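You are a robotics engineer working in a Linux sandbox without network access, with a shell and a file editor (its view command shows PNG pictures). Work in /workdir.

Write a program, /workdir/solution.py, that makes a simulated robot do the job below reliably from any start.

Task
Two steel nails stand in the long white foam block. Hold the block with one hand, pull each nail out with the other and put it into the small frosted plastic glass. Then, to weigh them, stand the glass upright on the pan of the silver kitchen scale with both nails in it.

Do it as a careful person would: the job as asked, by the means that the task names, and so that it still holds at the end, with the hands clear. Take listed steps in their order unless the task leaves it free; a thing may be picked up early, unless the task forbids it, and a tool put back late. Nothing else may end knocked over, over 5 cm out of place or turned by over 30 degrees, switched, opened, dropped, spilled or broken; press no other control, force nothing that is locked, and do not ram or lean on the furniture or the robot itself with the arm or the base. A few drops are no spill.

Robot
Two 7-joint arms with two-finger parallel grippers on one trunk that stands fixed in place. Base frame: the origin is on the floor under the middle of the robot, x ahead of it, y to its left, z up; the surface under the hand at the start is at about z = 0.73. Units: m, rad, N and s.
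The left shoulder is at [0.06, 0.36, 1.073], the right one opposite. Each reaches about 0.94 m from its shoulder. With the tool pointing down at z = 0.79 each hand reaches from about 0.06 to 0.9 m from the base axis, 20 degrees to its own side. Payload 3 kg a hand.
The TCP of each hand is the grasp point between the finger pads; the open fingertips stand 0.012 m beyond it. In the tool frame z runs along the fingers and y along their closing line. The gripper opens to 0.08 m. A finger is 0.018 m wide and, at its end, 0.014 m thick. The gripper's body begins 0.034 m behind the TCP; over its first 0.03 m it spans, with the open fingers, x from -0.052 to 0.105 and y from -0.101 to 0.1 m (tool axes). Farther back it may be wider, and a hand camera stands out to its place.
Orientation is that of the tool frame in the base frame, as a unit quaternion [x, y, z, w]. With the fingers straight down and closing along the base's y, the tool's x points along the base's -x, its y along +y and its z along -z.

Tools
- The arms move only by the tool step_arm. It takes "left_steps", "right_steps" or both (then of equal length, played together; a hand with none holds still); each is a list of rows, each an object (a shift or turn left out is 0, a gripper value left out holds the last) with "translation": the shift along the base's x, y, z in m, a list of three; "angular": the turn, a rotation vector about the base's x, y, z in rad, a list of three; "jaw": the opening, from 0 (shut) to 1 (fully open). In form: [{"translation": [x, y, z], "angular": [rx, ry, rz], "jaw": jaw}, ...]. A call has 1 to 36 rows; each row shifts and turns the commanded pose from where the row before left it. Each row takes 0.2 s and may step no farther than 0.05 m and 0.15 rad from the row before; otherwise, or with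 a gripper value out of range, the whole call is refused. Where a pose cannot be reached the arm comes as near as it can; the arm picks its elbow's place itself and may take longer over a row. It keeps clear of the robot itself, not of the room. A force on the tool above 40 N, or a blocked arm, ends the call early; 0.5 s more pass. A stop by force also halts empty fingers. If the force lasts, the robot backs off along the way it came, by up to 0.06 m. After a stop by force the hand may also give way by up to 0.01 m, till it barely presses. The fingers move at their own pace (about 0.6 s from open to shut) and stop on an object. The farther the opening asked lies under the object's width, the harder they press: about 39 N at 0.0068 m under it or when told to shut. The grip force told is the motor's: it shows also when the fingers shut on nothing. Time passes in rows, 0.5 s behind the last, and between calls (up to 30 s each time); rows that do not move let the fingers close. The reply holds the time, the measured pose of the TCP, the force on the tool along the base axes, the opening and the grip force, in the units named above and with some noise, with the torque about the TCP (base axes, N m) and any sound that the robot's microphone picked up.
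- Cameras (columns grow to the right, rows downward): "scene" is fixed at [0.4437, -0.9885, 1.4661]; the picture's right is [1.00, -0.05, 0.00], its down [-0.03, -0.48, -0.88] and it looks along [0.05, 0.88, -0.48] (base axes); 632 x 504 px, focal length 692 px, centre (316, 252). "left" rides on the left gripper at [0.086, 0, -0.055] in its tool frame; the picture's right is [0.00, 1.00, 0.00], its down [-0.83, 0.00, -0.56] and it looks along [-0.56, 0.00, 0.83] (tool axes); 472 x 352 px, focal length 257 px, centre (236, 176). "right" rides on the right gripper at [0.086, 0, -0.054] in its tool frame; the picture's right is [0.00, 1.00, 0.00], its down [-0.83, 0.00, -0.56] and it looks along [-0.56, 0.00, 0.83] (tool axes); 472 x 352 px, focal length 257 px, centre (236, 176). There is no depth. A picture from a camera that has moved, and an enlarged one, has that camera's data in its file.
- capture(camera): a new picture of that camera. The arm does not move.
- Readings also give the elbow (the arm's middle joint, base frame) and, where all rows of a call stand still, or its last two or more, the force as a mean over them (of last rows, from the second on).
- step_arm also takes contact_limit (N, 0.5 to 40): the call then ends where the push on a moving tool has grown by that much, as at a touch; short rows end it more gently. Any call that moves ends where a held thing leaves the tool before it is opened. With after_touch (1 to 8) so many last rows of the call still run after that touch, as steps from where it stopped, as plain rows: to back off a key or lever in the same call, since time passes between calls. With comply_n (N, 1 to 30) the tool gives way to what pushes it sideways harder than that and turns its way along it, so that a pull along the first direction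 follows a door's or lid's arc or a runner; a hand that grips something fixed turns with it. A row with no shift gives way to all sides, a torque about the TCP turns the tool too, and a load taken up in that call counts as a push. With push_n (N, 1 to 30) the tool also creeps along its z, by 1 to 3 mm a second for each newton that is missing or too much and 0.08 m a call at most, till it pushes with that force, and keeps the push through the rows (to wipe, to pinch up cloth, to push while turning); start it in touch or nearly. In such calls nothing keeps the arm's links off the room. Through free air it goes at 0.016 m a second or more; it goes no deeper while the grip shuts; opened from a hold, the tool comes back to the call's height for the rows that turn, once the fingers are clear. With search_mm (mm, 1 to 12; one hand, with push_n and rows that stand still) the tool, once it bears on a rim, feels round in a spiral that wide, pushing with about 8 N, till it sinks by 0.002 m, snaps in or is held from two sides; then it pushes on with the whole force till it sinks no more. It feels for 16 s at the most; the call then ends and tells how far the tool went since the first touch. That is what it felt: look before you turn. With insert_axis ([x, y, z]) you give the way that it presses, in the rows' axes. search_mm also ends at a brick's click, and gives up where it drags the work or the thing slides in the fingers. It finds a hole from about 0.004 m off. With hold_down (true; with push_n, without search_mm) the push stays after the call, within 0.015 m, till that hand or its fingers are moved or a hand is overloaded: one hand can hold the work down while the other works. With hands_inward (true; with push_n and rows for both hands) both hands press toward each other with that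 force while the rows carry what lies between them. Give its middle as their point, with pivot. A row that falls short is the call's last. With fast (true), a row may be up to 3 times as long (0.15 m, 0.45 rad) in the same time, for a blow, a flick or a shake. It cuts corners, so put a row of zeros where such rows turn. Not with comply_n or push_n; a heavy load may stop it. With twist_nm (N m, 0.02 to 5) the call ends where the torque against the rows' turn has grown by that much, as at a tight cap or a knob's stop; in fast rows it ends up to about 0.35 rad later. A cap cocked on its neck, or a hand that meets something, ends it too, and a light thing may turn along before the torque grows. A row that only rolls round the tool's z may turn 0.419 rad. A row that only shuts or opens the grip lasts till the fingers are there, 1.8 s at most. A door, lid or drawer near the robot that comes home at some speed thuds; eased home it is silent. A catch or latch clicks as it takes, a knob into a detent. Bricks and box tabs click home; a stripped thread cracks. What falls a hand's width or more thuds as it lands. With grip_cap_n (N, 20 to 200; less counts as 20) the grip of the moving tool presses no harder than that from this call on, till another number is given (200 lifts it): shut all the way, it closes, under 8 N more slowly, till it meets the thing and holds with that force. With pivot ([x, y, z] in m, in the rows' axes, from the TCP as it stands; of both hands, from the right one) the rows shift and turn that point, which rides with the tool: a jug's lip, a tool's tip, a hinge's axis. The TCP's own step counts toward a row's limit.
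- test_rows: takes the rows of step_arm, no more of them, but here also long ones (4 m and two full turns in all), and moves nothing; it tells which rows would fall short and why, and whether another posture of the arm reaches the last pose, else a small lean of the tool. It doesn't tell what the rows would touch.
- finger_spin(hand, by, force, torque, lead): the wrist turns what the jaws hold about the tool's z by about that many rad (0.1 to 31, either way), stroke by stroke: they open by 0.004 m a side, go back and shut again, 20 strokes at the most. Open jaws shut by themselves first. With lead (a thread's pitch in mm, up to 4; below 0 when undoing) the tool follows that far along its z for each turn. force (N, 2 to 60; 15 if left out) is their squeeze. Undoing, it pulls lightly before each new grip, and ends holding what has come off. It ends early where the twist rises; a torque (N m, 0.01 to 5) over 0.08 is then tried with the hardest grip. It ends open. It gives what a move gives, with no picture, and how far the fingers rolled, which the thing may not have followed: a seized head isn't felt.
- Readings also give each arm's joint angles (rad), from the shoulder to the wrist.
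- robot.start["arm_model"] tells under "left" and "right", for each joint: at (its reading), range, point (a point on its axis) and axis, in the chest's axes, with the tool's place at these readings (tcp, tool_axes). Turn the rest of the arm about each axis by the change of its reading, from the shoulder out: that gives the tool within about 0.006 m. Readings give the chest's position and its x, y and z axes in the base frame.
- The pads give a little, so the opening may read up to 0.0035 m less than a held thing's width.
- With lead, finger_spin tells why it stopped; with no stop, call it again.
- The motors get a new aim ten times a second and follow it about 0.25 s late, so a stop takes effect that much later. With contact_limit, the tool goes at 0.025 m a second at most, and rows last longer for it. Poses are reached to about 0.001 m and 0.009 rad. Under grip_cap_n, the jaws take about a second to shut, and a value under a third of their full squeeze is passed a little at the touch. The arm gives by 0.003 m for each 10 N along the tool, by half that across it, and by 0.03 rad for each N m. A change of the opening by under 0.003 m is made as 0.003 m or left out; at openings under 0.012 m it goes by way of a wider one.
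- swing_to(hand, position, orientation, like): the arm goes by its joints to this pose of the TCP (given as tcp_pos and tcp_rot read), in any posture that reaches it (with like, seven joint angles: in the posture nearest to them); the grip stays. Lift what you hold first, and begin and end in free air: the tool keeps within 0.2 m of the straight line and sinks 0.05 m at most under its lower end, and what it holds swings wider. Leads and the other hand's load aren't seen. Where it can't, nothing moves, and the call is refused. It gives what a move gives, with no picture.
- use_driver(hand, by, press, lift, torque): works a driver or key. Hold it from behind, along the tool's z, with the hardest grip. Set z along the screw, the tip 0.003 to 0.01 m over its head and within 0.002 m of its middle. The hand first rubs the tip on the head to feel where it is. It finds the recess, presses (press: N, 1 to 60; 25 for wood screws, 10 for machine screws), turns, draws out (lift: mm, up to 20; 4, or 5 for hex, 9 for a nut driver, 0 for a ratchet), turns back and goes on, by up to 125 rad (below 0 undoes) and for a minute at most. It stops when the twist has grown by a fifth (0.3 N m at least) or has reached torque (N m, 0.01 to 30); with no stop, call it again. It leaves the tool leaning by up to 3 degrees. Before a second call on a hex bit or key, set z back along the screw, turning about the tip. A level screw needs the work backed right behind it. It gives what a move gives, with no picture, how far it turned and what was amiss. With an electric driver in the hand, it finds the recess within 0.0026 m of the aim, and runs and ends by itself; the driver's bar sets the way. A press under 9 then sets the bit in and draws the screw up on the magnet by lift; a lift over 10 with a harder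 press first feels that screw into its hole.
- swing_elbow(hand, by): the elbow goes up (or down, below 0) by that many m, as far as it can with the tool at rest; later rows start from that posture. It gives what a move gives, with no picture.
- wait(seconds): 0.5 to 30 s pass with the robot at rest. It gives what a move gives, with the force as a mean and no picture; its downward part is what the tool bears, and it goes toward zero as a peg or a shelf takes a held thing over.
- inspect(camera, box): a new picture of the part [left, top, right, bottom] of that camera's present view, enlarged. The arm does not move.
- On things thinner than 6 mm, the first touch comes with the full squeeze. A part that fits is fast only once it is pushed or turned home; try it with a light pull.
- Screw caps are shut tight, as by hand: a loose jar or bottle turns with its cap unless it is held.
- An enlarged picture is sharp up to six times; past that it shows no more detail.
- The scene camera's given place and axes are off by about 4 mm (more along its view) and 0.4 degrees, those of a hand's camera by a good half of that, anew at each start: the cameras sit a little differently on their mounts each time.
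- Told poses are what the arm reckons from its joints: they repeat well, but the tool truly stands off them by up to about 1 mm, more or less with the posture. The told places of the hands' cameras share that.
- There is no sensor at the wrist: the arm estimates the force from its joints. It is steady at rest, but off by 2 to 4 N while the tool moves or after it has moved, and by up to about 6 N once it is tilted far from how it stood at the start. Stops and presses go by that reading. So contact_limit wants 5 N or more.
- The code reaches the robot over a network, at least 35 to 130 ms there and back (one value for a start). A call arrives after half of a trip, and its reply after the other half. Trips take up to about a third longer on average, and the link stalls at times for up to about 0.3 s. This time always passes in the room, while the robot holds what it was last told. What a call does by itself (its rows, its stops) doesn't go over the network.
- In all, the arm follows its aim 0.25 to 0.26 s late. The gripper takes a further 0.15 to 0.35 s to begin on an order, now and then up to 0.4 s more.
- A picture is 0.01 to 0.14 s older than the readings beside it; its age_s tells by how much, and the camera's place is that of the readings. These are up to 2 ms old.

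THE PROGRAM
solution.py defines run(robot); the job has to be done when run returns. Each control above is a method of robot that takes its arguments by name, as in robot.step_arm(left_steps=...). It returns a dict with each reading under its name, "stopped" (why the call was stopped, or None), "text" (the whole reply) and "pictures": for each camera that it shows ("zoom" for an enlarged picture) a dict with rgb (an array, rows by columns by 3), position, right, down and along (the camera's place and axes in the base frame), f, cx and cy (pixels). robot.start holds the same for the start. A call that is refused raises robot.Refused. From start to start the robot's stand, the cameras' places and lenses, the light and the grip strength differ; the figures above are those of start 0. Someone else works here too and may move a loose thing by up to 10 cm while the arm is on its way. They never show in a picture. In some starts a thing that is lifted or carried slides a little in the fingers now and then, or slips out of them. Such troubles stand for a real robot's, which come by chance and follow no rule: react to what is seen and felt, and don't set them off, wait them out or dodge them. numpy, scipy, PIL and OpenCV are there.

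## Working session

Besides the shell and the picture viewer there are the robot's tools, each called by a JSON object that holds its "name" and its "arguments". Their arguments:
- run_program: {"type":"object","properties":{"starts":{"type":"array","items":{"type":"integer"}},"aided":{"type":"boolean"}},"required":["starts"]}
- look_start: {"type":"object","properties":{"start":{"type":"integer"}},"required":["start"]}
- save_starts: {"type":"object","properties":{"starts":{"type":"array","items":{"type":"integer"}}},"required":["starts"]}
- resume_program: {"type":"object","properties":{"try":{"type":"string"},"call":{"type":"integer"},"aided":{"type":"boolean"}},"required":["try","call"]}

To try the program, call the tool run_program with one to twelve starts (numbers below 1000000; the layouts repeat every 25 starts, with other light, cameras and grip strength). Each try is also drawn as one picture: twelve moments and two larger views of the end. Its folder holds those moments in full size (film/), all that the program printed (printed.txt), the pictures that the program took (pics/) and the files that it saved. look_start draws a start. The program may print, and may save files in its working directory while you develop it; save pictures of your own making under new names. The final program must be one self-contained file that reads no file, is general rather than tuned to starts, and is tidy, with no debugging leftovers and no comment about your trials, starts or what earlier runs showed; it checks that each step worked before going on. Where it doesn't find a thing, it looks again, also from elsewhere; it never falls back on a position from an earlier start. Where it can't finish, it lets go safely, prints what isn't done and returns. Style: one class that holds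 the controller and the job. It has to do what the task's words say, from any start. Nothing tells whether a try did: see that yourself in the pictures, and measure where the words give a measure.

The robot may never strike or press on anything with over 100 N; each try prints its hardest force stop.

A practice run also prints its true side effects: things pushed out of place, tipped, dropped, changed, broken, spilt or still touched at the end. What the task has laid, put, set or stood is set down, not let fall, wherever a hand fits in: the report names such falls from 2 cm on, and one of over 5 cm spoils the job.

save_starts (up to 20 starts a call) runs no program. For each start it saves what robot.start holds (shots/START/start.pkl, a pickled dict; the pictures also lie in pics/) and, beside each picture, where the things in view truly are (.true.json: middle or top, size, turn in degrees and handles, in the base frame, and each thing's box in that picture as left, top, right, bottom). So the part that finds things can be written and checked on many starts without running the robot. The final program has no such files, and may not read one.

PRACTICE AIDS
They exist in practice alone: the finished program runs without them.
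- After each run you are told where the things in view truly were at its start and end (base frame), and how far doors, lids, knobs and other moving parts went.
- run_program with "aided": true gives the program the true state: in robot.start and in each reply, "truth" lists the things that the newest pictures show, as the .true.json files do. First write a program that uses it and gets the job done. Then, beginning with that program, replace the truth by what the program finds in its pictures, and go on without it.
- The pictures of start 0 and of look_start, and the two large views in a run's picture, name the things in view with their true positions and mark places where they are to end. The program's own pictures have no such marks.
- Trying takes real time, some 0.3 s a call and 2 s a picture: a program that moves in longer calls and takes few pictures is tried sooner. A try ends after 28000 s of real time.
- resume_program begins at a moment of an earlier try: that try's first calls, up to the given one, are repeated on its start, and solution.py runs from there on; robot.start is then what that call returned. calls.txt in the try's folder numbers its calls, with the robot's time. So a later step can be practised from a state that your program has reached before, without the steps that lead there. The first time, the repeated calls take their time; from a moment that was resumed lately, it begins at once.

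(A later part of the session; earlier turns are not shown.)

```bash
cd /workdir && sed -n 420,810p solution.py
```

```text
        share = np.clip((seen_at - start) @ run / (run @ run), 0, 1.3)
        dark[apart(seen_at, start + share[..., None] * run) < 0.004] = 0
    return NAILS


# ------------------------------------------------------------------------------------------------- poses

TRIES, ROUNDS = 4, 20
FREE_AIR, TURNING_AIR, CLEAR_AIR = 0.90, 0.95, 1.03
NAIL_GRIP = BLOCK_TOP + 0.036
NAIL_MIDDLE = BLOCK_TOP + NAIL_SHOWING - NAIL_LENGTH / 2
NAIL_END_GRIP = 0.022
NAIL_RELEASE = GLASS_HEIGHT + 0.015
GLASS_GRIP = 0.053
MOST_LEAN = 45
NEAR_BENCH = 0.44, 0.0
ROOM_FOR_BOTH_ARMS = (0.60, 0.05), (0.75, 0.15)
SWINGS = 0, -25, -50, -75, -100, -125, 20
USUAL_POSTURE = [0.0, 0.0, 0.0, 2.2, 0.0, 0.9, 0.0]


def parked(hand):
    return pose_at((0.5, 0.34 * SIDE[hand]), CLEAR_AIR, 0, 0)


def survey_poses(hand):
    """Poses from which a hand's camera sees the far and the near part of its half of the bench."""
    spots = ((0.72, 0.12, -10, -5, 0.40), (0.72, 0.34, 0, -5, 0.42),
             (*NEAR_BENCH, -85, 15, 0.48), (0.48, 0.25, 0, -15, 0.42))
    return [viewpoint((x, y * SIDE[hand]), TABLE + 0.03, yaw * SIDE[hand], lean, distance)
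            for x, y, yaw, lean, distance in spots]


def least_lean(hand, point):
    """How far the fingers have to lean outwards for the arm to reach the point."""
    leans = np.arange(0, 91, 5)
    reach = 0.704 + 0.207 * np.sin(np.radians(leans)) + 0.088 * np.cos(np.radians(leans))
    enough = leans[reach >= apart(point, SHOULDER[hand])]
    return enough[0] if len(enough) else 90


def wrist_yaw(hand, point, yaw):
    """The same heading, counted within the wrist's range."""
    middle = bearing(SHOULDER[hand], point) - 45 * SIDE[hand]
    return middle + wrap(yaw - middle)


def reversed_yaw(hand, point, swing=0):
    """The heading that puts the hand's camera on the far side, away from the other hand and the robot."""
    return bearing(SHOULDER[hand], point) - SIDE[hand] * (180 + swing)


def bird_pose(hand, place, z=TABLE + 0.43, swing=-25):
    """The pose at which the hand's camera looks straight down on a place from that height."""
    return viewpoint(place, z, reversed_yaw(hand, place, swing), -34, 0)


def grips_on_lying_nail(hand, nail):
    """Poses that grip one end of the nail. Gripped askew, it turns to lie along the hand's heading;
    fingers that lean as well may ride over it, so those poses come last."""
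    ways = [(skew, lean) for skew in (0, 20, -20, 40, -40, 55, -55) for lean in (15, 0, -10)]
    for skew, lean in sorted(ways, key=all):
        for turn in (0, 180):
            end = laid_on(nail + (0, 0, turn), (-NAIL_END_GRIP, 0))
            pose = pose_at(end, TABLE + 0.004, wrist_yaw(hand, end, nail[2] + turn + skew), lean)
            yield shifted(pose, -0.011 * tool_axes(pose)[:, 2])


def side_of(block, point):
    return 'left' if offsets_on(block, point)[1] > 0 else 'right'


def moved_by(old, new):
    """How far a slab has gone, or a point a hand's width from its middle."""
    ends = [(-0.1, 0), (0.1, 0)]
    return apart(laid_on(old, ends), laid_on(new, ends)).max()


def gap_between(balls, others):
    return (np.linalg.norm(balls[:, None, :3] - others[:, :3], axis=-1) - balls[:, 3:] - others[:, 3]).min()


class NailWeighing:
    """The controller and the job. The puller does the work; the holder holds the block, then watches the scale."""

    def __init__(self, robot):
        self.robot = robot
        self.readings = dict(robot.start)
        self.heard = ''
        self.puller, self.holder = 'right', 'left'
        self.holding = False
        self.taken_at = self.block_home = None
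        self.block = self.glass = self.scale = None
        self.clutter = False
        self.nails = []
        self.in_glass, self.wanted = 0, NAILS
        self.weighed = False

    # ---------------------------------------------------------------------------------------- controller

    def call(self, control, **arguments):
        reply = getattr(self.robot, control)(**arguments)
        self.readings.update(reply)
        self.heard += ' '.join(line for line in reply['text'].splitlines() if 'heard' in line)
        return reply

    def pose(self, hand):
        tcp, axes = self.readings[hand + '_tcp_pos'], read_axes(self.readings, hand)
        yaw, lean = np.degrees([np.arctan2(-axes[0, 1], axes[1, 1]), np.arctan2(-axes[2, 0], -axes[2, 2])])
        return pose_at(tcp, tcp[2], wrist_yaw(hand, tcp, yaw), lean)

    def is_at(self, hand, pose):
        miss = self.pose(hand) - pose
        return np.linalg.norm(miss[:3]) < 0.005 and abs(miss[3:]).max() < 4

    def width(self, hand):
        return self.readings[hand + '_gripper_width']

    def squeeze(self, hand):
        return self.readings[hand + '_grip_force']

    def rows(self, hand, way, step, turn_step=7.5):
        here, axes = self.pose(hand), read_axes(self.readings, hand)
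        rows = []
        for there in way:
            change = there - here
            count = int(max(np.linalg.norm(change[:3]) / step, np.linalg.norm(change[3:]) / turn_step)) + 1
            for between in np.linspace(here, there, count + 1)[1:]:
                turn = Rotation.from_matrix(tool_axes(between) @ axes.T).as_rotvec()
                turn *= min(1, np.radians(1.1 * turn_step) / (np.linalg.norm(turn) + 1e-9))
                axes = Rotation.from_rotvec(turn).as_matrix() @ axes
                rows.append({'translation': (change[:3] / count).tolist(), 'angular': turn.tolist()})
            here = there
        return rows

    def detour(self, hand, goal):
        """The corners of the way to a pose through the free air; none if it lies straight above or below."""
        here = self.pose(hand)
        if apart(here, goal) < 0.012 and abs(goal - here)[3:].max() < 4:
            return []
        level = TURNING_AIR if abs(goal[3] - here[3]) > 60 else FREE_AIR
        return [pose_at(end, level, *end[3:]) for end in (here, goal) if end[2] < level - 0.005]

    def reaches(self, hand, pose):
        rows = self.rows(hand, self.detour(hand, pose) + [pose], 0.06, 15)
        return 'every row is in reach' in self.robot.test_rows(**{hand + '_steps': rows})['text']

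    def move(self, hand, goal, step=0.04, jaw=None, **limits):
        """Go straight to a pose and tell whether the hand got there. The holder's grip on the soft foam
        can pass for a lost hold; the move goes on after that."""
        for _ in range(2 * TRIES):
            rows = self.rows(hand, [goal], step)
            if jaw is not None:
                rows[0]['jaw'] = jaw / OPEN
            stopped = self.call('step_arm', **{hand + '_steps': rows[:36]}, **limits)['stopped']
            if stopped and not ('left the tool' in stopped and self.holder in stopped):
                return False
            if not stopped and len(rows) <= 36:
                break
        return self.is_at(hand, goal)

    def move_to_height(self, hand, z, step=0.02, **options):
        here = self.pose(hand)
        return self.move(hand, pose_at(here, z, *here[3:]), step, **options)

    def travel(self, hand, goal, jaw=None, **last_leg):
        """Go to a pose by way of the free air above the work. The jaws begin to move once they are up there."""
        for corner in self.detour(hand, goal):
            rising = apart(corner, self.pose(hand)) < 1e-6
            if not (self.move(hand, corner, 0.02) if rising else self.move(hand, corner, jaw=jaw)):
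                return False
        return self.move(hand, goal, jaw=jaw, **last_leg)

    def joints(self, hand):
        return self.readings[hand + '_joint angles']

    def swing(self, hand, pose):
        """Go to a pose by the joints, so that elbow and wrist end in their usual posture."""
        with suppress(self.robot.Refused):
            self.call('swing_to', hand=hand, position=pose[:3].tolist(), like=USUAL_POSTURE,
                      orientation=Rotation.from_matrix(tool_axes(pose)).as_quat().tolist())

    def wrist_is_flipped(self, hand):
        return abs(self.joints(hand)[4]) > 2

    def park(self, hand):
        pose = parked(hand)
        if -SIDE[hand] * self.pose(hand)[3] > 100:
            pose[3] = reversed_yaw(hand, pose, -30)
        if not (self.is_at(hand, pose) or self.travel(hand, pose)) or self.wrist_is_flipped(hand):
            self.swing(hand, pose)
        if not self.is_at(hand, pose):
            raise RuntimeError(f'the {hand} hand could not get out of the way')

    def unwind(self, hand):
        """Bring the elbow back over the shoulder. It drifts with each way out and back, towards the other arm."""
        if abs(self.joints(hand)[2]) > 0.3:
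            self.swing(hand, self.pose(hand))

    def swap_hands(self):
        self.park(self.puller)
        self.puller, self.holder = self.holder, self.puller

    def jaw(self, hand, opening):
        for _ in range(2):
            if not self.call('step_arm', **{hand + '_steps': [{'jaw': opening / OPEN}] * 4})['stopped']:
                break

    def grips(self, narrowest, widest):
        """Whether the puller squeezes something of such a width. A slack grip is read a second time."""
        if self.taken_at is None:
            return False
        if self.squeeze(self.puller) < 2:
            self.call('wait', seconds=0.5)
        return self.squeeze(self.puller) > 2 and narrowest < self.width(self.puller) < widest

    def has_nail(self):
        return self.grips(0.0005, 0.009)

    def has_glass(self):
        return self.grips(0.03, 0.07)

    def close_puller(self, *openings):
        self.taken_at = self.pose(self.puller)
        for opening in openings:
            self.jaw(self.puller, opening)

    def open_puller(self, opening=OPEN):
        self.jaw(self.puller, opening)
        self.taken_at = None
        self.move_to_height(self.puller, max(self.pose(self.puller)[2], FREE_AIR))

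    def set_down(self, z):
        """Lower the puller to that height, or till what it holds stands and it can sink no farther."""
        hand = self.puller
        if self.pose(hand)[2] > z + 0.04:
            self.move_to_height(hand, z + 0.03, 0.01, contact_limit=8)
        for _ in range(2 * TRIES):
            before = self.pose(hand)[2]
            self.move_to_height(hand, z - 0.003, 0.003, contact_limit=5)
            if not z + 0.003 < self.pose(hand)[2] < before - 0.002:
                break

    def look(self, hand):
        return make_view(self.call('capture', camera=hand)['pictures'][hand], self.readings, hand)

    def magnify(self, hand, view, point, radius):
        """An enlarged view of what lies round a point of the present view."""
        size = np.array(view['grey'].shape[::-1])
        half = size * min(radius / pixel_size(view, point) / size[1], 0.5)
        middle = np.clip(project(view, point), half, size - half)
        box = np.append(middle - half, middle + half).astype(int).tolist()
        return make_view(self.call('inspect', camera=hand, box=box)['pictures']['zoom'], self.readings, hand)

    # ------------------------------------------------------------------------------------------ the bench

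    def floor_at(self, place):
        return PAN_TOP if self.scale is not None and covers(self.scale, SCALE, place) else TABLE

    def pan(self):
        return at_height(laid_on(self.scale, (PAN_OFFSET, 0)), PAN_TOP)

    def beside_block(self, hand, distance):
        return laid_on(self.block, (0, distance * SIDE[hand]))

    def things(self):
        """The known things as (name, slab, size, height of the top)."""
        things = [('glass', at_height(self.glass, 0), GLASS, self.glass[2] + GLASS_HEIGHT),
                  ('block', self.block, BLOCK, BLOCK_TOP)]
        things += [('block', at_height(laid_on(self.block, nail), 0), (0.01, 0.01), BLOCK_TOP + NAIL_SHOWING)
                   for nail in self.nails]
        return things + ([] if self.scale is None else [('scale', self.scale, SCALE, PAN_TOP)])

    def relief(self, without='glass'):
        """A map of the heights on the bench."""
        places = grid(*BENCH, MAP_STEP)
        tops = [top * covers(slab, size, places, 0.005) for name, slab, size, top in self.things() if name != without]
        return np.maximum(np.max(tops, 0), np.where(self.clutter, CLUTTER_TOP, TABLE))

    def roomiest(self, poses, opening, relief, most=np.inf):
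        """The first of the poses within the puller's reach that dip least into the things on the bench."""
        poses = list(poses)
        dips = [depths(relief, underside(pose, opening)).clip(0).sum() for pose in poses]
        for index in np.argsort(dips, kind='stable'):
            if dips[index] <= most and self.reaches(self.puller, poses[index]):
                return poses[index]
        return None

    def roomiest_for_either_hand(self, poses_for, *limits):
        for _ in SIDE:
            pose = self.roomiest(poses_for(self.puller), *limits)
            if pose is not None:
                return pose
            self.swap_hands()
        return None

    def bare_places(self):
        """Places on the table with room for the glass, the nearest to it first."""
        places = at_height(grid(*around(self.glass, 0.21), 0.03).reshape(-1, 2), TABLE)
        patch = at_height(grid(*around((0, 0), 0.04), 0.01).reshape(-1, 2), 0)
        places = places[(depths(self.relief(), places[:, None] + patch) <= 0).all(1)]
        return [place for place in places[apart(places, self.glass).argsort()] if least_lean(self.puller, place) == 0]

    # ------------------------------------------------------------------------------------------- looking

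    def first_sight(self, hand, find, poses):
        """Look from one pose after the other till the thing is found. Empty fingers open out of the picture."""
        jaw = OPEN if hand == self.holder or self.taken_at is None else None
        for pose in poses:
            if self.is_at(hand, pose) or self.reaches(hand, pose) and self.travel(hand, pose, jaw=jaw):
                found = find(self.look(hand))
                if found is not None:
                    return found
        return None

    def search_bench(self, name, find):
        for spot in range(len(survey_poses(self.puller))):
            for hand in (self.puller, self.holder):
                self.park(OTHER[hand])
                found = self.first_sight(hand, find, [survey_poses(hand)[spot]])
                if found is not None:
                    self.park(self.holder)
                    return found
        raise RuntimeError(f'the {name} was not found')

    def poses_above(self, place):
        shifts = (0, 0), (-0.08, 0), (0, 0.08 * SIDE[self.puller]), (0.05, -0.05 * SIDE[self.puller])
        return [bird_pose(self.puller, place[:2] + shift) for shift in shifts]

    def note_things(self, view):
        """Note where the view shows the block and the glass. Gives the glass, if it stands near where it was."""
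        block = None if self.holding else find_block(view)
        if block is not None and moved_by(self.block, block) > 0.015:
            self.block = block
        for floor in sorted((TABLE, PAN_TOP), key=lambda z: z != self.glass[2]):
            glass = find_glass(view, floor, around(self.glass, 0.16))
            if glass is not None and self.floor_at(glass) == floor:
                self.glass = glass
                return glass
        return None

    def note_bench(self, view):
        """Note the known things and whatever else stands on the bench, from a view straight down."""
        self.note_things(view)
        places = grid(*BENCH, MAP_STEP)
        known = np.any([covers(slab, size, places, 0.02) for _, slab, size, _ in self.things()], 0)
        self.clutter = find_clutter(view) & ~known
        return view

    def glass_is_still_there(self):
        """Find the glass again, from above if it doesn't show from here, and tell whether all is as it was."""
        glass, block = self.glass, self.block
        if self.first_sight(self.puller, self.note_things, [self.pose(self.puller)] + self.poses_above(glass)) is None:
            if self.has_nail() or not self.stand_glass_up():
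                self.release_block()
                self.glass = self.search_bench('glass', find_glass)
            return False
        return apart(self.glass, glass) < 0.006 and self.block is block

    def count_nails_in_glass(self, expected):
        """Look straight down into the glass, and from two sides too if nails seem to be missing."""
        self.in_glass, sides = 0, [0, 0.03, -0.03]
        for _ in range(2 * TRIES):
            hand = self.puller
            pose = bird_pose(hand, self.glass, self.glass[2] + GLASS_HEIGHT + 0.2, 0)
            self.travel(hand, shifted(pose, sides[0] * heading(pose[3] + 90)), jaw=OPEN)
            if self.glass_is_still_there():
                view = self.magnify(hand, self.look(hand), self.glass + GLASS_HEIGHT * UP, 0.05)
                glass = find_glass(view, self.glass[2], around(self.glass, 0.045))
                self.in_glass = max(self.in_glass, count_nails(view, self.glass if glass is None else glass))
                sides.pop(0)
                if self.in_glass >= expected or not sides:
                    return

    def watch_block(self):
        """Find the block and the nails that stand in it from the side, with the puller's camera."""
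        def find_nails(view):
            block = self.block if self.holding else find_block(view)
            if block is None:
                return None
            self.block = block
            nails = find_standing_nails(view, laid_on(block, grid((-0.13, 0.13), (-0.02, 0.02), 0.001)))
            sightings.append([offsets_on(block, nail) for nail in nails[:NAILS - self.in_glass]])
            return nails if len(nails) >= NAILS - self.in_glass else None

        def poses():
            return [viewpoint(self.block, BLOCK_TOP - 0.013, self.block[2] - SIDE[self.puller] * turn, 10, distance)
                    for turn, distance in ((80, 0.30), (60, 0.34), (100, 0.36), (70, 0.42))]

        sightings = []
        if self.holding:
```

```bash
cd /workdir && sed -n 810,1190p solution.py
```

```text
        if self.holding:
            self.step_aside()
        self.first_sight(self.puller, find_nails, poses())
        if not sightings and not self.holding:
            self.block = self.search_bench('foam block', find_block)
            self.first_sight(self.puller, find_nails, poses())
        self.nails = sorted(max(sightings[::-1], key=len, default=[]), key=lambda nail: nail[0])

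    def block_is_still_there(self):
        block = find_block(self.look(self.puller))
        return block is not None and moved_by(self.block, block) < 0.01

    def watch_scale(self):
        """Look for the scale from the holder's side: where it was last seen, else on the near part of the bench."""
        target = NEAR_BENCH if self.scale is None else self.scale
        poses = [viewpoint(target, TABLE + 0.03, -SIDE[self.holder] * turn, 15, distance)
                 for turn, distance in ((85, 0.48), (65, 0.52), (100, 0.54))]
        return self.first_sight(self.holder, find_scale, poses)

    def locate_scale(self):
        scale = self.watch_scale()
        self.scale = self.search_bench('scale', find_scale) if scale is None else scale

    def scale_has_moved(self):
        scale = self.watch_scale()
        moved = scale is not None and moved_by(self.scale, scale) > 0.015
        if moved:
            self.scale = scale
        return moved

    # ---------------------------------------------------------------------------------- holding the block

    def hold_block(self):
        """Take the near end of the block while the puller's camera watches that it stays put."""
        hand, block = self.holder, self.block
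        along = heading(block[2])
        grip = pose_at(laid_on(block, (0.012 - BLOCK[0] / 2, 0)), BLOCK_TOP - 0.022, block[2], 38)
        self.unwind(hand)
        self.holding = True
        if (self.travel(hand, shifted(grip, 0.13 * UP - 0.07 * along), jaw=OPEN)
                and self.move(hand, shifted(grip, 0.04 * UP - 0.035 * along)) and self.block_is_still_there()
                and self.move(hand, grip, 0.01, contact_limit=8) and self.block_is_still_there()):
            self.jaw(hand, BLOCK[1] + 0.016)
            self.jaw(hand, BLOCK[1] - 0.008)
            if self.squeeze(hand) > 0.6:
                return
        self.release_block()

    def step_aside(self):
        """Bring the puller beside the block, where it can turn without meeting the holder."""
        hand, place = self.puller, self.beside_block(self.puller, 0.15)
        self.travel(hand, pose_at(place, TURNING_AIR, reversed_yaw(hand, place), -least_lean(hand, place)))

    def release_block(self):
        """Let the block go and leave sideways, clear of the puller's forearm."""
        hand, here = self.holder, self.pose(self.holder)
        if self.holding:
            if SIDE[self.puller] * offsets_on(self.block, self.pose(self.puller))[1] < 0.05:
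                self.step_aside()
            self.jaw(hand, OPEN)
            self.holding = False
            clear = shifted(here, 0.06 * UP - 0.05 * heading(here[3]))
            self.move(hand, clear)
            self.move(hand, shifted(clear, 0.04 * UP + 0.15 * SIDE[hand] * heading(here[3] + 90)))
        self.park(hand)

    def slide_block(self, place):
        """Have the holder slide the block to a place. Tells whether the table is bare on the way there."""
        self.release_block()
        self.first_sight(self.puller, self.note_bench, self.poses_above((self.block[:2] + place) / 2))
        foot = at_height(laid_on(self.block, grid(*around((0, 0), 0.5), 0.02) * BLOCK[:2]), TABLE)
        way = np.linspace(0, 1, 20)[:, None, None, None] * at_height(place - self.block[:2], 0)
        if depths(self.relief('block'), foot + way).max() > 0:
            return False
        self.watch_block()
        self.hold_block()
        if self.holding:
            self.jaw(self.holder, 0.75 * BLOCK[1])
            shift = at_height(place - self.block[:2], 0.002)
            self.move(self.holder, shifted(self.pose(self.holder), shift), 0.008, contact_limit=10)
            self.release_block()
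            self.block = np.append(place, self.block[2])
        return True

    def draw_block_near(self):
        """Slide the block to where both arms have room, if it isn't there. Tells whether that had to be done."""
        mirror = 1, SIDE[self.holder]
        place = np.clip(self.block[:2] * mirror, *ROOM_FOR_BOTH_ARMS) * mirror
        return apart(place, self.block) > 0.012 and self.slide_block(place)

    def move_block_away(self, side):
        """Slide the block away from a side, once, to free what has fallen at its foot. Tells whether it went."""
        if self.block_home is not None:
            return False
        self.block_home = self.block
        return self.slide_block(self.beside_block(side, -0.11))

    def put_block_back(self):
        """Slide the block back to where it stood, unless it would hem the glass in there."""
        home = self.block_home
        if home is not None and apart(self.block, home) > 0.03 and not covers(home, BLOCK, self.glass, 0.06):
            self.slide_block(home[:2])

    # ------------------------------------------------------------------------------------------- the nails

    def pull_nail(self):
        """Pull the nearest nail straight up and bring it into the glass."""
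        hand, nail = self.puller, laid_on(self.block, self.nails.pop(0))
        if abs(self.pose(hand)[3] - reversed_yaw(hand, nail)) > 45:
            self.step_aside()
        lowest = min(max(least_lean(hand, nail), least_lean(hand, self.glass) - 10), MOST_LEAN)
        grip = self.roomiest([pose_at(nail, NAIL_GRIP, reversed_yaw(hand, nail, swing), -lean)
                              for lean in range(lowest, MOST_LEAN + 6, 5) for swing in (0, 15, -15)], 0, self.relief())
        if grip is None:
            raise RuntimeError('a nail is out of reach')
        seen = (self.travel(hand, pose_at(nail, FREE_AIR + 0.005, *grip[3:]), jaw=0.036)
                and find_standing_nails(self.look(hand), grid(*around(nail, 0.014), 0.0005)))
        if seen and self.move(hand, pose_at(seen[0], NAIL_GRIP, *grip[3:]), 0.015, contact_limit=10):
            self.heard = ''
            self.close_puller(0)
            self.loosen_nail()
            self.move_to_height(hand, FREE_AIR, 0.01)
        if self.has_nail():
            self.put_nail_in_glass(grip[4], (NAIL_MIDDLE - NAIL_GRIP) * UP @ tool_axes(grip))
        else:
            self.open_puller(0.036)
            self.nails = []

    def loosen_nail(self):
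        """Pull slowly till the nail pops free. If the block comes along instead, hold that tighter."""
        for _ in range(3):
            self.move_to_height(self.puller, self.taken_at[2] + 0.008, 0.002)
            if self.heard.rfind('pop') > self.heard.rfind('snap') or not self.has_nail():
                return
            self.move_to_height(self.puller, self.taken_at[2] + 0.001, 0.004)
            self.jaw(self.holder, max(self.width(self.holder) - 0.0031, 0.7 * BLOCK[1]))

    def pick_up_nail(self):
        """Look for a nail that has fallen on the table and bring it into the glass, or make room for that.
        Tells whether anything could be done."""
        def find(view):
            self.note_bench(view)
            return find_lying_nail(view, self.relief(), view['position'], 0.21)

        def grips(hand):
            return grips_on_lying_nail(hand, nail)

        self.release_block()
        self.locate_scale()
        places = [self.beside_block(self.puller, 0.09), self.glass, self.glass - (0.15, 0, 0),
                  self.beside_block(self.holder, 0.05)]
        nail = self.first_sight(self.puller, find, [bird_pose(self.puller, place) for place in places])
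        grip = None if nail is None else self.roomiest_for_either_hand(grips, 0.028, self.relief(), 0)
        if grip is None:
            return self.move_block_away(self.puller if nail is None else side_of(self.block, nail))
        clear_of_glass = self.roomiest(grips(self.puller), 0.028, self.relief(None), 0)
        if clear_of_glass is None:
            return self.move_glass_away(underside(grip, 0.028))
        self.lift_lying_nail(nail, clear_of_glass)
        return True

    def lift_lying_nail(self, nail, grip):
        hand = self.puller
        over = self.travel(hand, pose_at(grip, FREE_AIR, *grip[3:]), jaw=0.028)
        seen = find_lying_nail(self.look(hand), self.relief(), nail, 0.08)
        if over and seen is not None and apart(seen, nail) < 0.01:
            self.set_down(grip[2] - 0.003)
            self.close_puller(0)
            self.move_to_height(hand, FREE_AIR, 0.01)
        if self.has_nail():
            self.put_nail_in_glass(grip[4] - 90, (NAIL_END_GRIP * heading(grip[3]) - 0.011 * UP) @ tool_axes(grip))
        else:
            self.open_puller(0.028)

    def poses_over_glass(self, plumb, middle):
        """Poses to let a nail go. The first tilts one way and the second the other, so that both can be seen."""
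        lean = np.clip(plumb + (7 if self.in_glass else -7), -60, -least_lean(self.puller, self.glass))
        z = self.glass[2] + NAIL_RELEASE + (0.008 if lean < -MOST_LEAN else 0)
        for rise in (0, 0.015, 0.028):
            for swing in SWINGS:
                pose = pose_at(self.glass, z + rise, reversed_yaw(self.puller, self.glass, swing), lean)
                yield shifted(pose, -at_height(tool_axes(pose) @ middle, 0))

    def holder_is_in_the_way(self, pose):
        body = hand_shape(pose[:3], tool_axes(pose), 0)[1]
        return (side_of(self.block, pose) == self.holder
                or gap_between(body, np.vstack(arm_shape(self.readings, self.holder))) < 0)

    def come_down_on_glass(self, pose, pause, jaw=None, **limits):
        """Go to a pose at the glass, looking twice on the way that nothing has moved."""
        hand, offset = self.puller, pose[:2] - self.glass[:2]

        def aim(z):
            return pose_at(self.glass[:2] + offset, z, *pose[3:])

        return (self.travel(hand, aim(FREE_AIR), jaw) and self.glass_is_still_there()
                and self.travel(hand, aim(pose[2] + pause), step=0.02) and self.glass_is_still_there()
                and self.travel(hand, aim(pose[2]), step=0.012, **limits))

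    def put_nail_in_glass(self, plumb, middle):
        """Lower the nail till the fingertips are just over the rim, and let it stand. The nail hangs plumb at
        the given lean and has its middle at the given place of the tool frame."""
        for _ in range(TRIES):
            pose = self.roomiest(self.poses_over_glass(plumb, middle), 0.0125, self.relief())
            if pose is None:
                raise RuntimeError('the glass is out of reach')
            if self.holding and self.holder_is_in_the_way(pose):
                self.release_block()
            if self.come_down_on_glass(pose, 0.024) or not self.has_nail():
                self.open_puller(0.0125)
                self.count_nails_in_glass(self.in_glass + 1)
                return
        raise RuntimeError('a nail could not be brought into the glass')

    def fetch_nail(self):
        """Bring one more nail into the glass, or do what has to be done first."""
        if not self.holding:
            self.park(self.holder)
        if not (self.holding and self.nails):
            self.watch_block()
        if not self.nails:
            if not self.pick_up_nail():
                self.wanted = self.in_glass
        elif self.holding:
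            self.pull_nail()
        elif side_of(self.block, self.glass) == self.holder:
            self.swap_hands()
        elif not self.draw_block_near():
            self.hold_block()

    # ------------------------------------------------------------------------------------------- the glass

    def grips_on_glass(self, hand):
        return [pose_at(self.glass, self.glass[2] + GLASS_GRIP + rise, reversed_yaw(hand, self.glass, swing),
                        -least_lean(hand, self.glass))
                for rise in (0, 0.009) for swing in sorted(SWINGS, key=lambda swing: abs(swing + 25))]

    def close_on_glass(self):
        self.close_puller(GLASS[0] + 0.004, GLASS[0] - 0.003)
        return self.has_glass()

    def take_glass(self):
        for _ in range(TRIES):
            grip = self.roomiest_for_either_hand(self.grips_on_glass, OPEN, self.relief())
            if grip is None:
                raise RuntimeError('the glass is out of reach')
            if self.come_down_on_glass(grip, 0.047, jaw=OPEN, contact_limit=8):
                if self.close_on_glass():
                    return
                self.open_puller()
        raise RuntimeError('the glass could not be taken hold of')

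    def carry_glass(self, place):
        """Carry the glass over a place, just above whatever is on the way. Tells whether it is there."""
        hand, here = self.puller, self.pose(self.puller)
        hang = self.taken_at[2] - self.glass[2]
        foot = here[:3] - hang * UP + GLASS_RADIUS * heading(np.arange(0, 360, 20))
        way = np.linspace(0, 1, 60)[:, None, None] * at_height(place[:2] - here[:2], 0)
        z = here[2] + depths(self.relief(), np.vstack([foot, underside(here, GLASS[0])]) + way).max() + 0.012
        return self.move_to_height(hand, z, 0.01) and self.move(hand, pose_at(place, z, *here[3:]), 0.02)

    def put_glass_down(self, hang):
        """Stand the glass where the puller is, unless it has slipped out already, and see how it stands."""
        place = self.pose(self.puller)
        self.glass = at_height(place, self.floor_at(place))
        if self.has_glass():
            self.set_down(self.glass[2] + hang)
        self.open_puller()

    def move_glass_away(self, points):
        """Stand the glass clear of these points. Tells whether there is a place for it and for the hand."""
        self.take_glass()
        shifts = [place - self.glass for place in self.bare_places() if apart(points, place).min() > GLASS[0]]
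        pose = self.roomiest([shifted(self.taken_at, shift) for shift in shifts], OPEN, self.relief(), 0)
        if pose is not None:
            self.carry_glass(self.glass + (pose - self.taken_at)[:3])
        self.put_glass_down(self.taken_at[2] - self.glass[2])
        self.count_nails_in_glass(self.in_glass)
        return pose is not None

    def stand_glass_up(self):
        """Grip a tipped glass near its rim, turn it upright in the air and set it down. Tells whether one was seen."""
        def find(view):
            lying = find_lying_glass(view, around(self.glass, 0.2))
            if lying is not None:
                self.glass = at_height(lying, TABLE)
                self.note_bench(view)
            return lying

        def grips(hand):
            place = laid_on(lying, (GLASS_HEIGHT / 2 - GLASS_GRIP, 0))
            return [pose_at(place, TABLE + GLASS_RADIUS, wrist_yaw(hand, place, lying[2]), lean) for lean in (20, 10)]

        lying = self.first_sight(self.puller, find, self.poses_above(self.glass))
        if lying is None:
            return False
        self.release_block()
        grip = self.roomiest_for_either_hand(grips, OPEN, self.relief())
        if grip is None:
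            raise RuntimeError('the tipped glass is out of reach')
        hand, points = self.puller, underside(grip, OPEN)
        if covers(self.block, BLOCK, points[points[:, 2] < BLOCK_TOP]).any():
            if self.move_block_away(side_of(self.block, grip)):
                return True
        if self.travel(hand, pose_at(grip, FREE_AIR, *grip[3:]), jaw=OPEN):
            self.move(hand, grip, 0.012, contact_limit=8)
        if self.pose(hand)[2] < grip[2] + 0.008 and self.close_on_glass():
            upright = self.roomiest([pose_at(place, TABLE + GLASS_GRIP, reversed_yaw(hand, place, swing), grip[4] - 85)
                                     for place in self.bare_places()[:8] for swing in SWINGS], OPEN, self.relief())
            if upright is None or not self.travel(hand, pose_at(upright, FREE_AIR, *upright[3:])):
                raise RuntimeError('there is no room to stand the tipped glass up')
        self.put_glass_down(GLASS_GRIP)
        return True

    def weigh(self):
        """Stand the glass on the pan, then see that it is there with its nails."""
        self.put_block_back()
        self.release_block()
        self.locate_scale()
        self.first_sight(self.puller, self.note_bench, self.poses_above(0.85 * self.glass + 0.15 * self.pan()))
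        self.take_glass()
        for _ in range(2 * TRIES):
            over_pan = not self.scale_has_moved() and self.carry_glass(self.pan()) and not self.scale_has_moved()
            if over_pan or not self.has_glass():
                break
        else:
            raise RuntimeError('the glass could not be carried to the scale')
        self.put_glass_down(self.taken_at[2] - self.glass[2])
        self.count_nails_in_glass(NAILS)
        self.locate_scale()

    # --------------------------------------------------------------------------------------------- the job

    def glass_is_on_pan(self):
        return self.scale is not None and self.glass[2] == PAN_TOP and apart(self.glass, self.pan()) < 0.035

    def let_go(self):
        """Put back whatever is still held and lift both hands clear."""
        if self.has_nail() or self.has_glass():
            self.travel(self.puller, pose_at(self.taken_at, FREE_AIR, *self.taken_at[3:]))
            self.set_down(self.taken_at[2])
            self.open_puller(min(self.width(self.puller) + 0.025, OPEN))
        if self.holding:
            self.release_block()
        for hand in SIDE:
            if self.pose(hand)[2] < CLEAR_AIR - 0.02:
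                self.move_to_height(hand, CLEAR_AIR, 0.04)

    def do_job(self):
        self.block = self.search_bench('foam block', find_block)
        self.glass = self.search_bench('glass', find_glass)
        for _ in range(ROUNDS):
            if self.in_glass >= self.wanted and self.glass_is_on_pan():
                self.weighed = True
                return
            if self.wrist_is_flipped(self.puller):
                self.park(self.puller)
            if self.in_glass < self.wanted:
                self.fetch_nail()
            else:
                self.weigh()

    def work(self):
        for step in (self.do_job, self.let_go):
            try:
                step()
            except (RuntimeError, self.robot.Refused) as trouble:
                print(f'Stopped: {trouble}.')
        if self.in_glass < NAILS:
            print(f'Not done: {self.in_glass} of {NAILS} nails were seen in the glass.')
        if not self.weighed:
            print('Not done: the glass does not stand on the scale.')
        if self.in_glass == NAILS and self.weighed:
            print('Done: the glass stands on the scale with both nails in it.')


def run(robot):
    NailWeighing(robot).work()
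```

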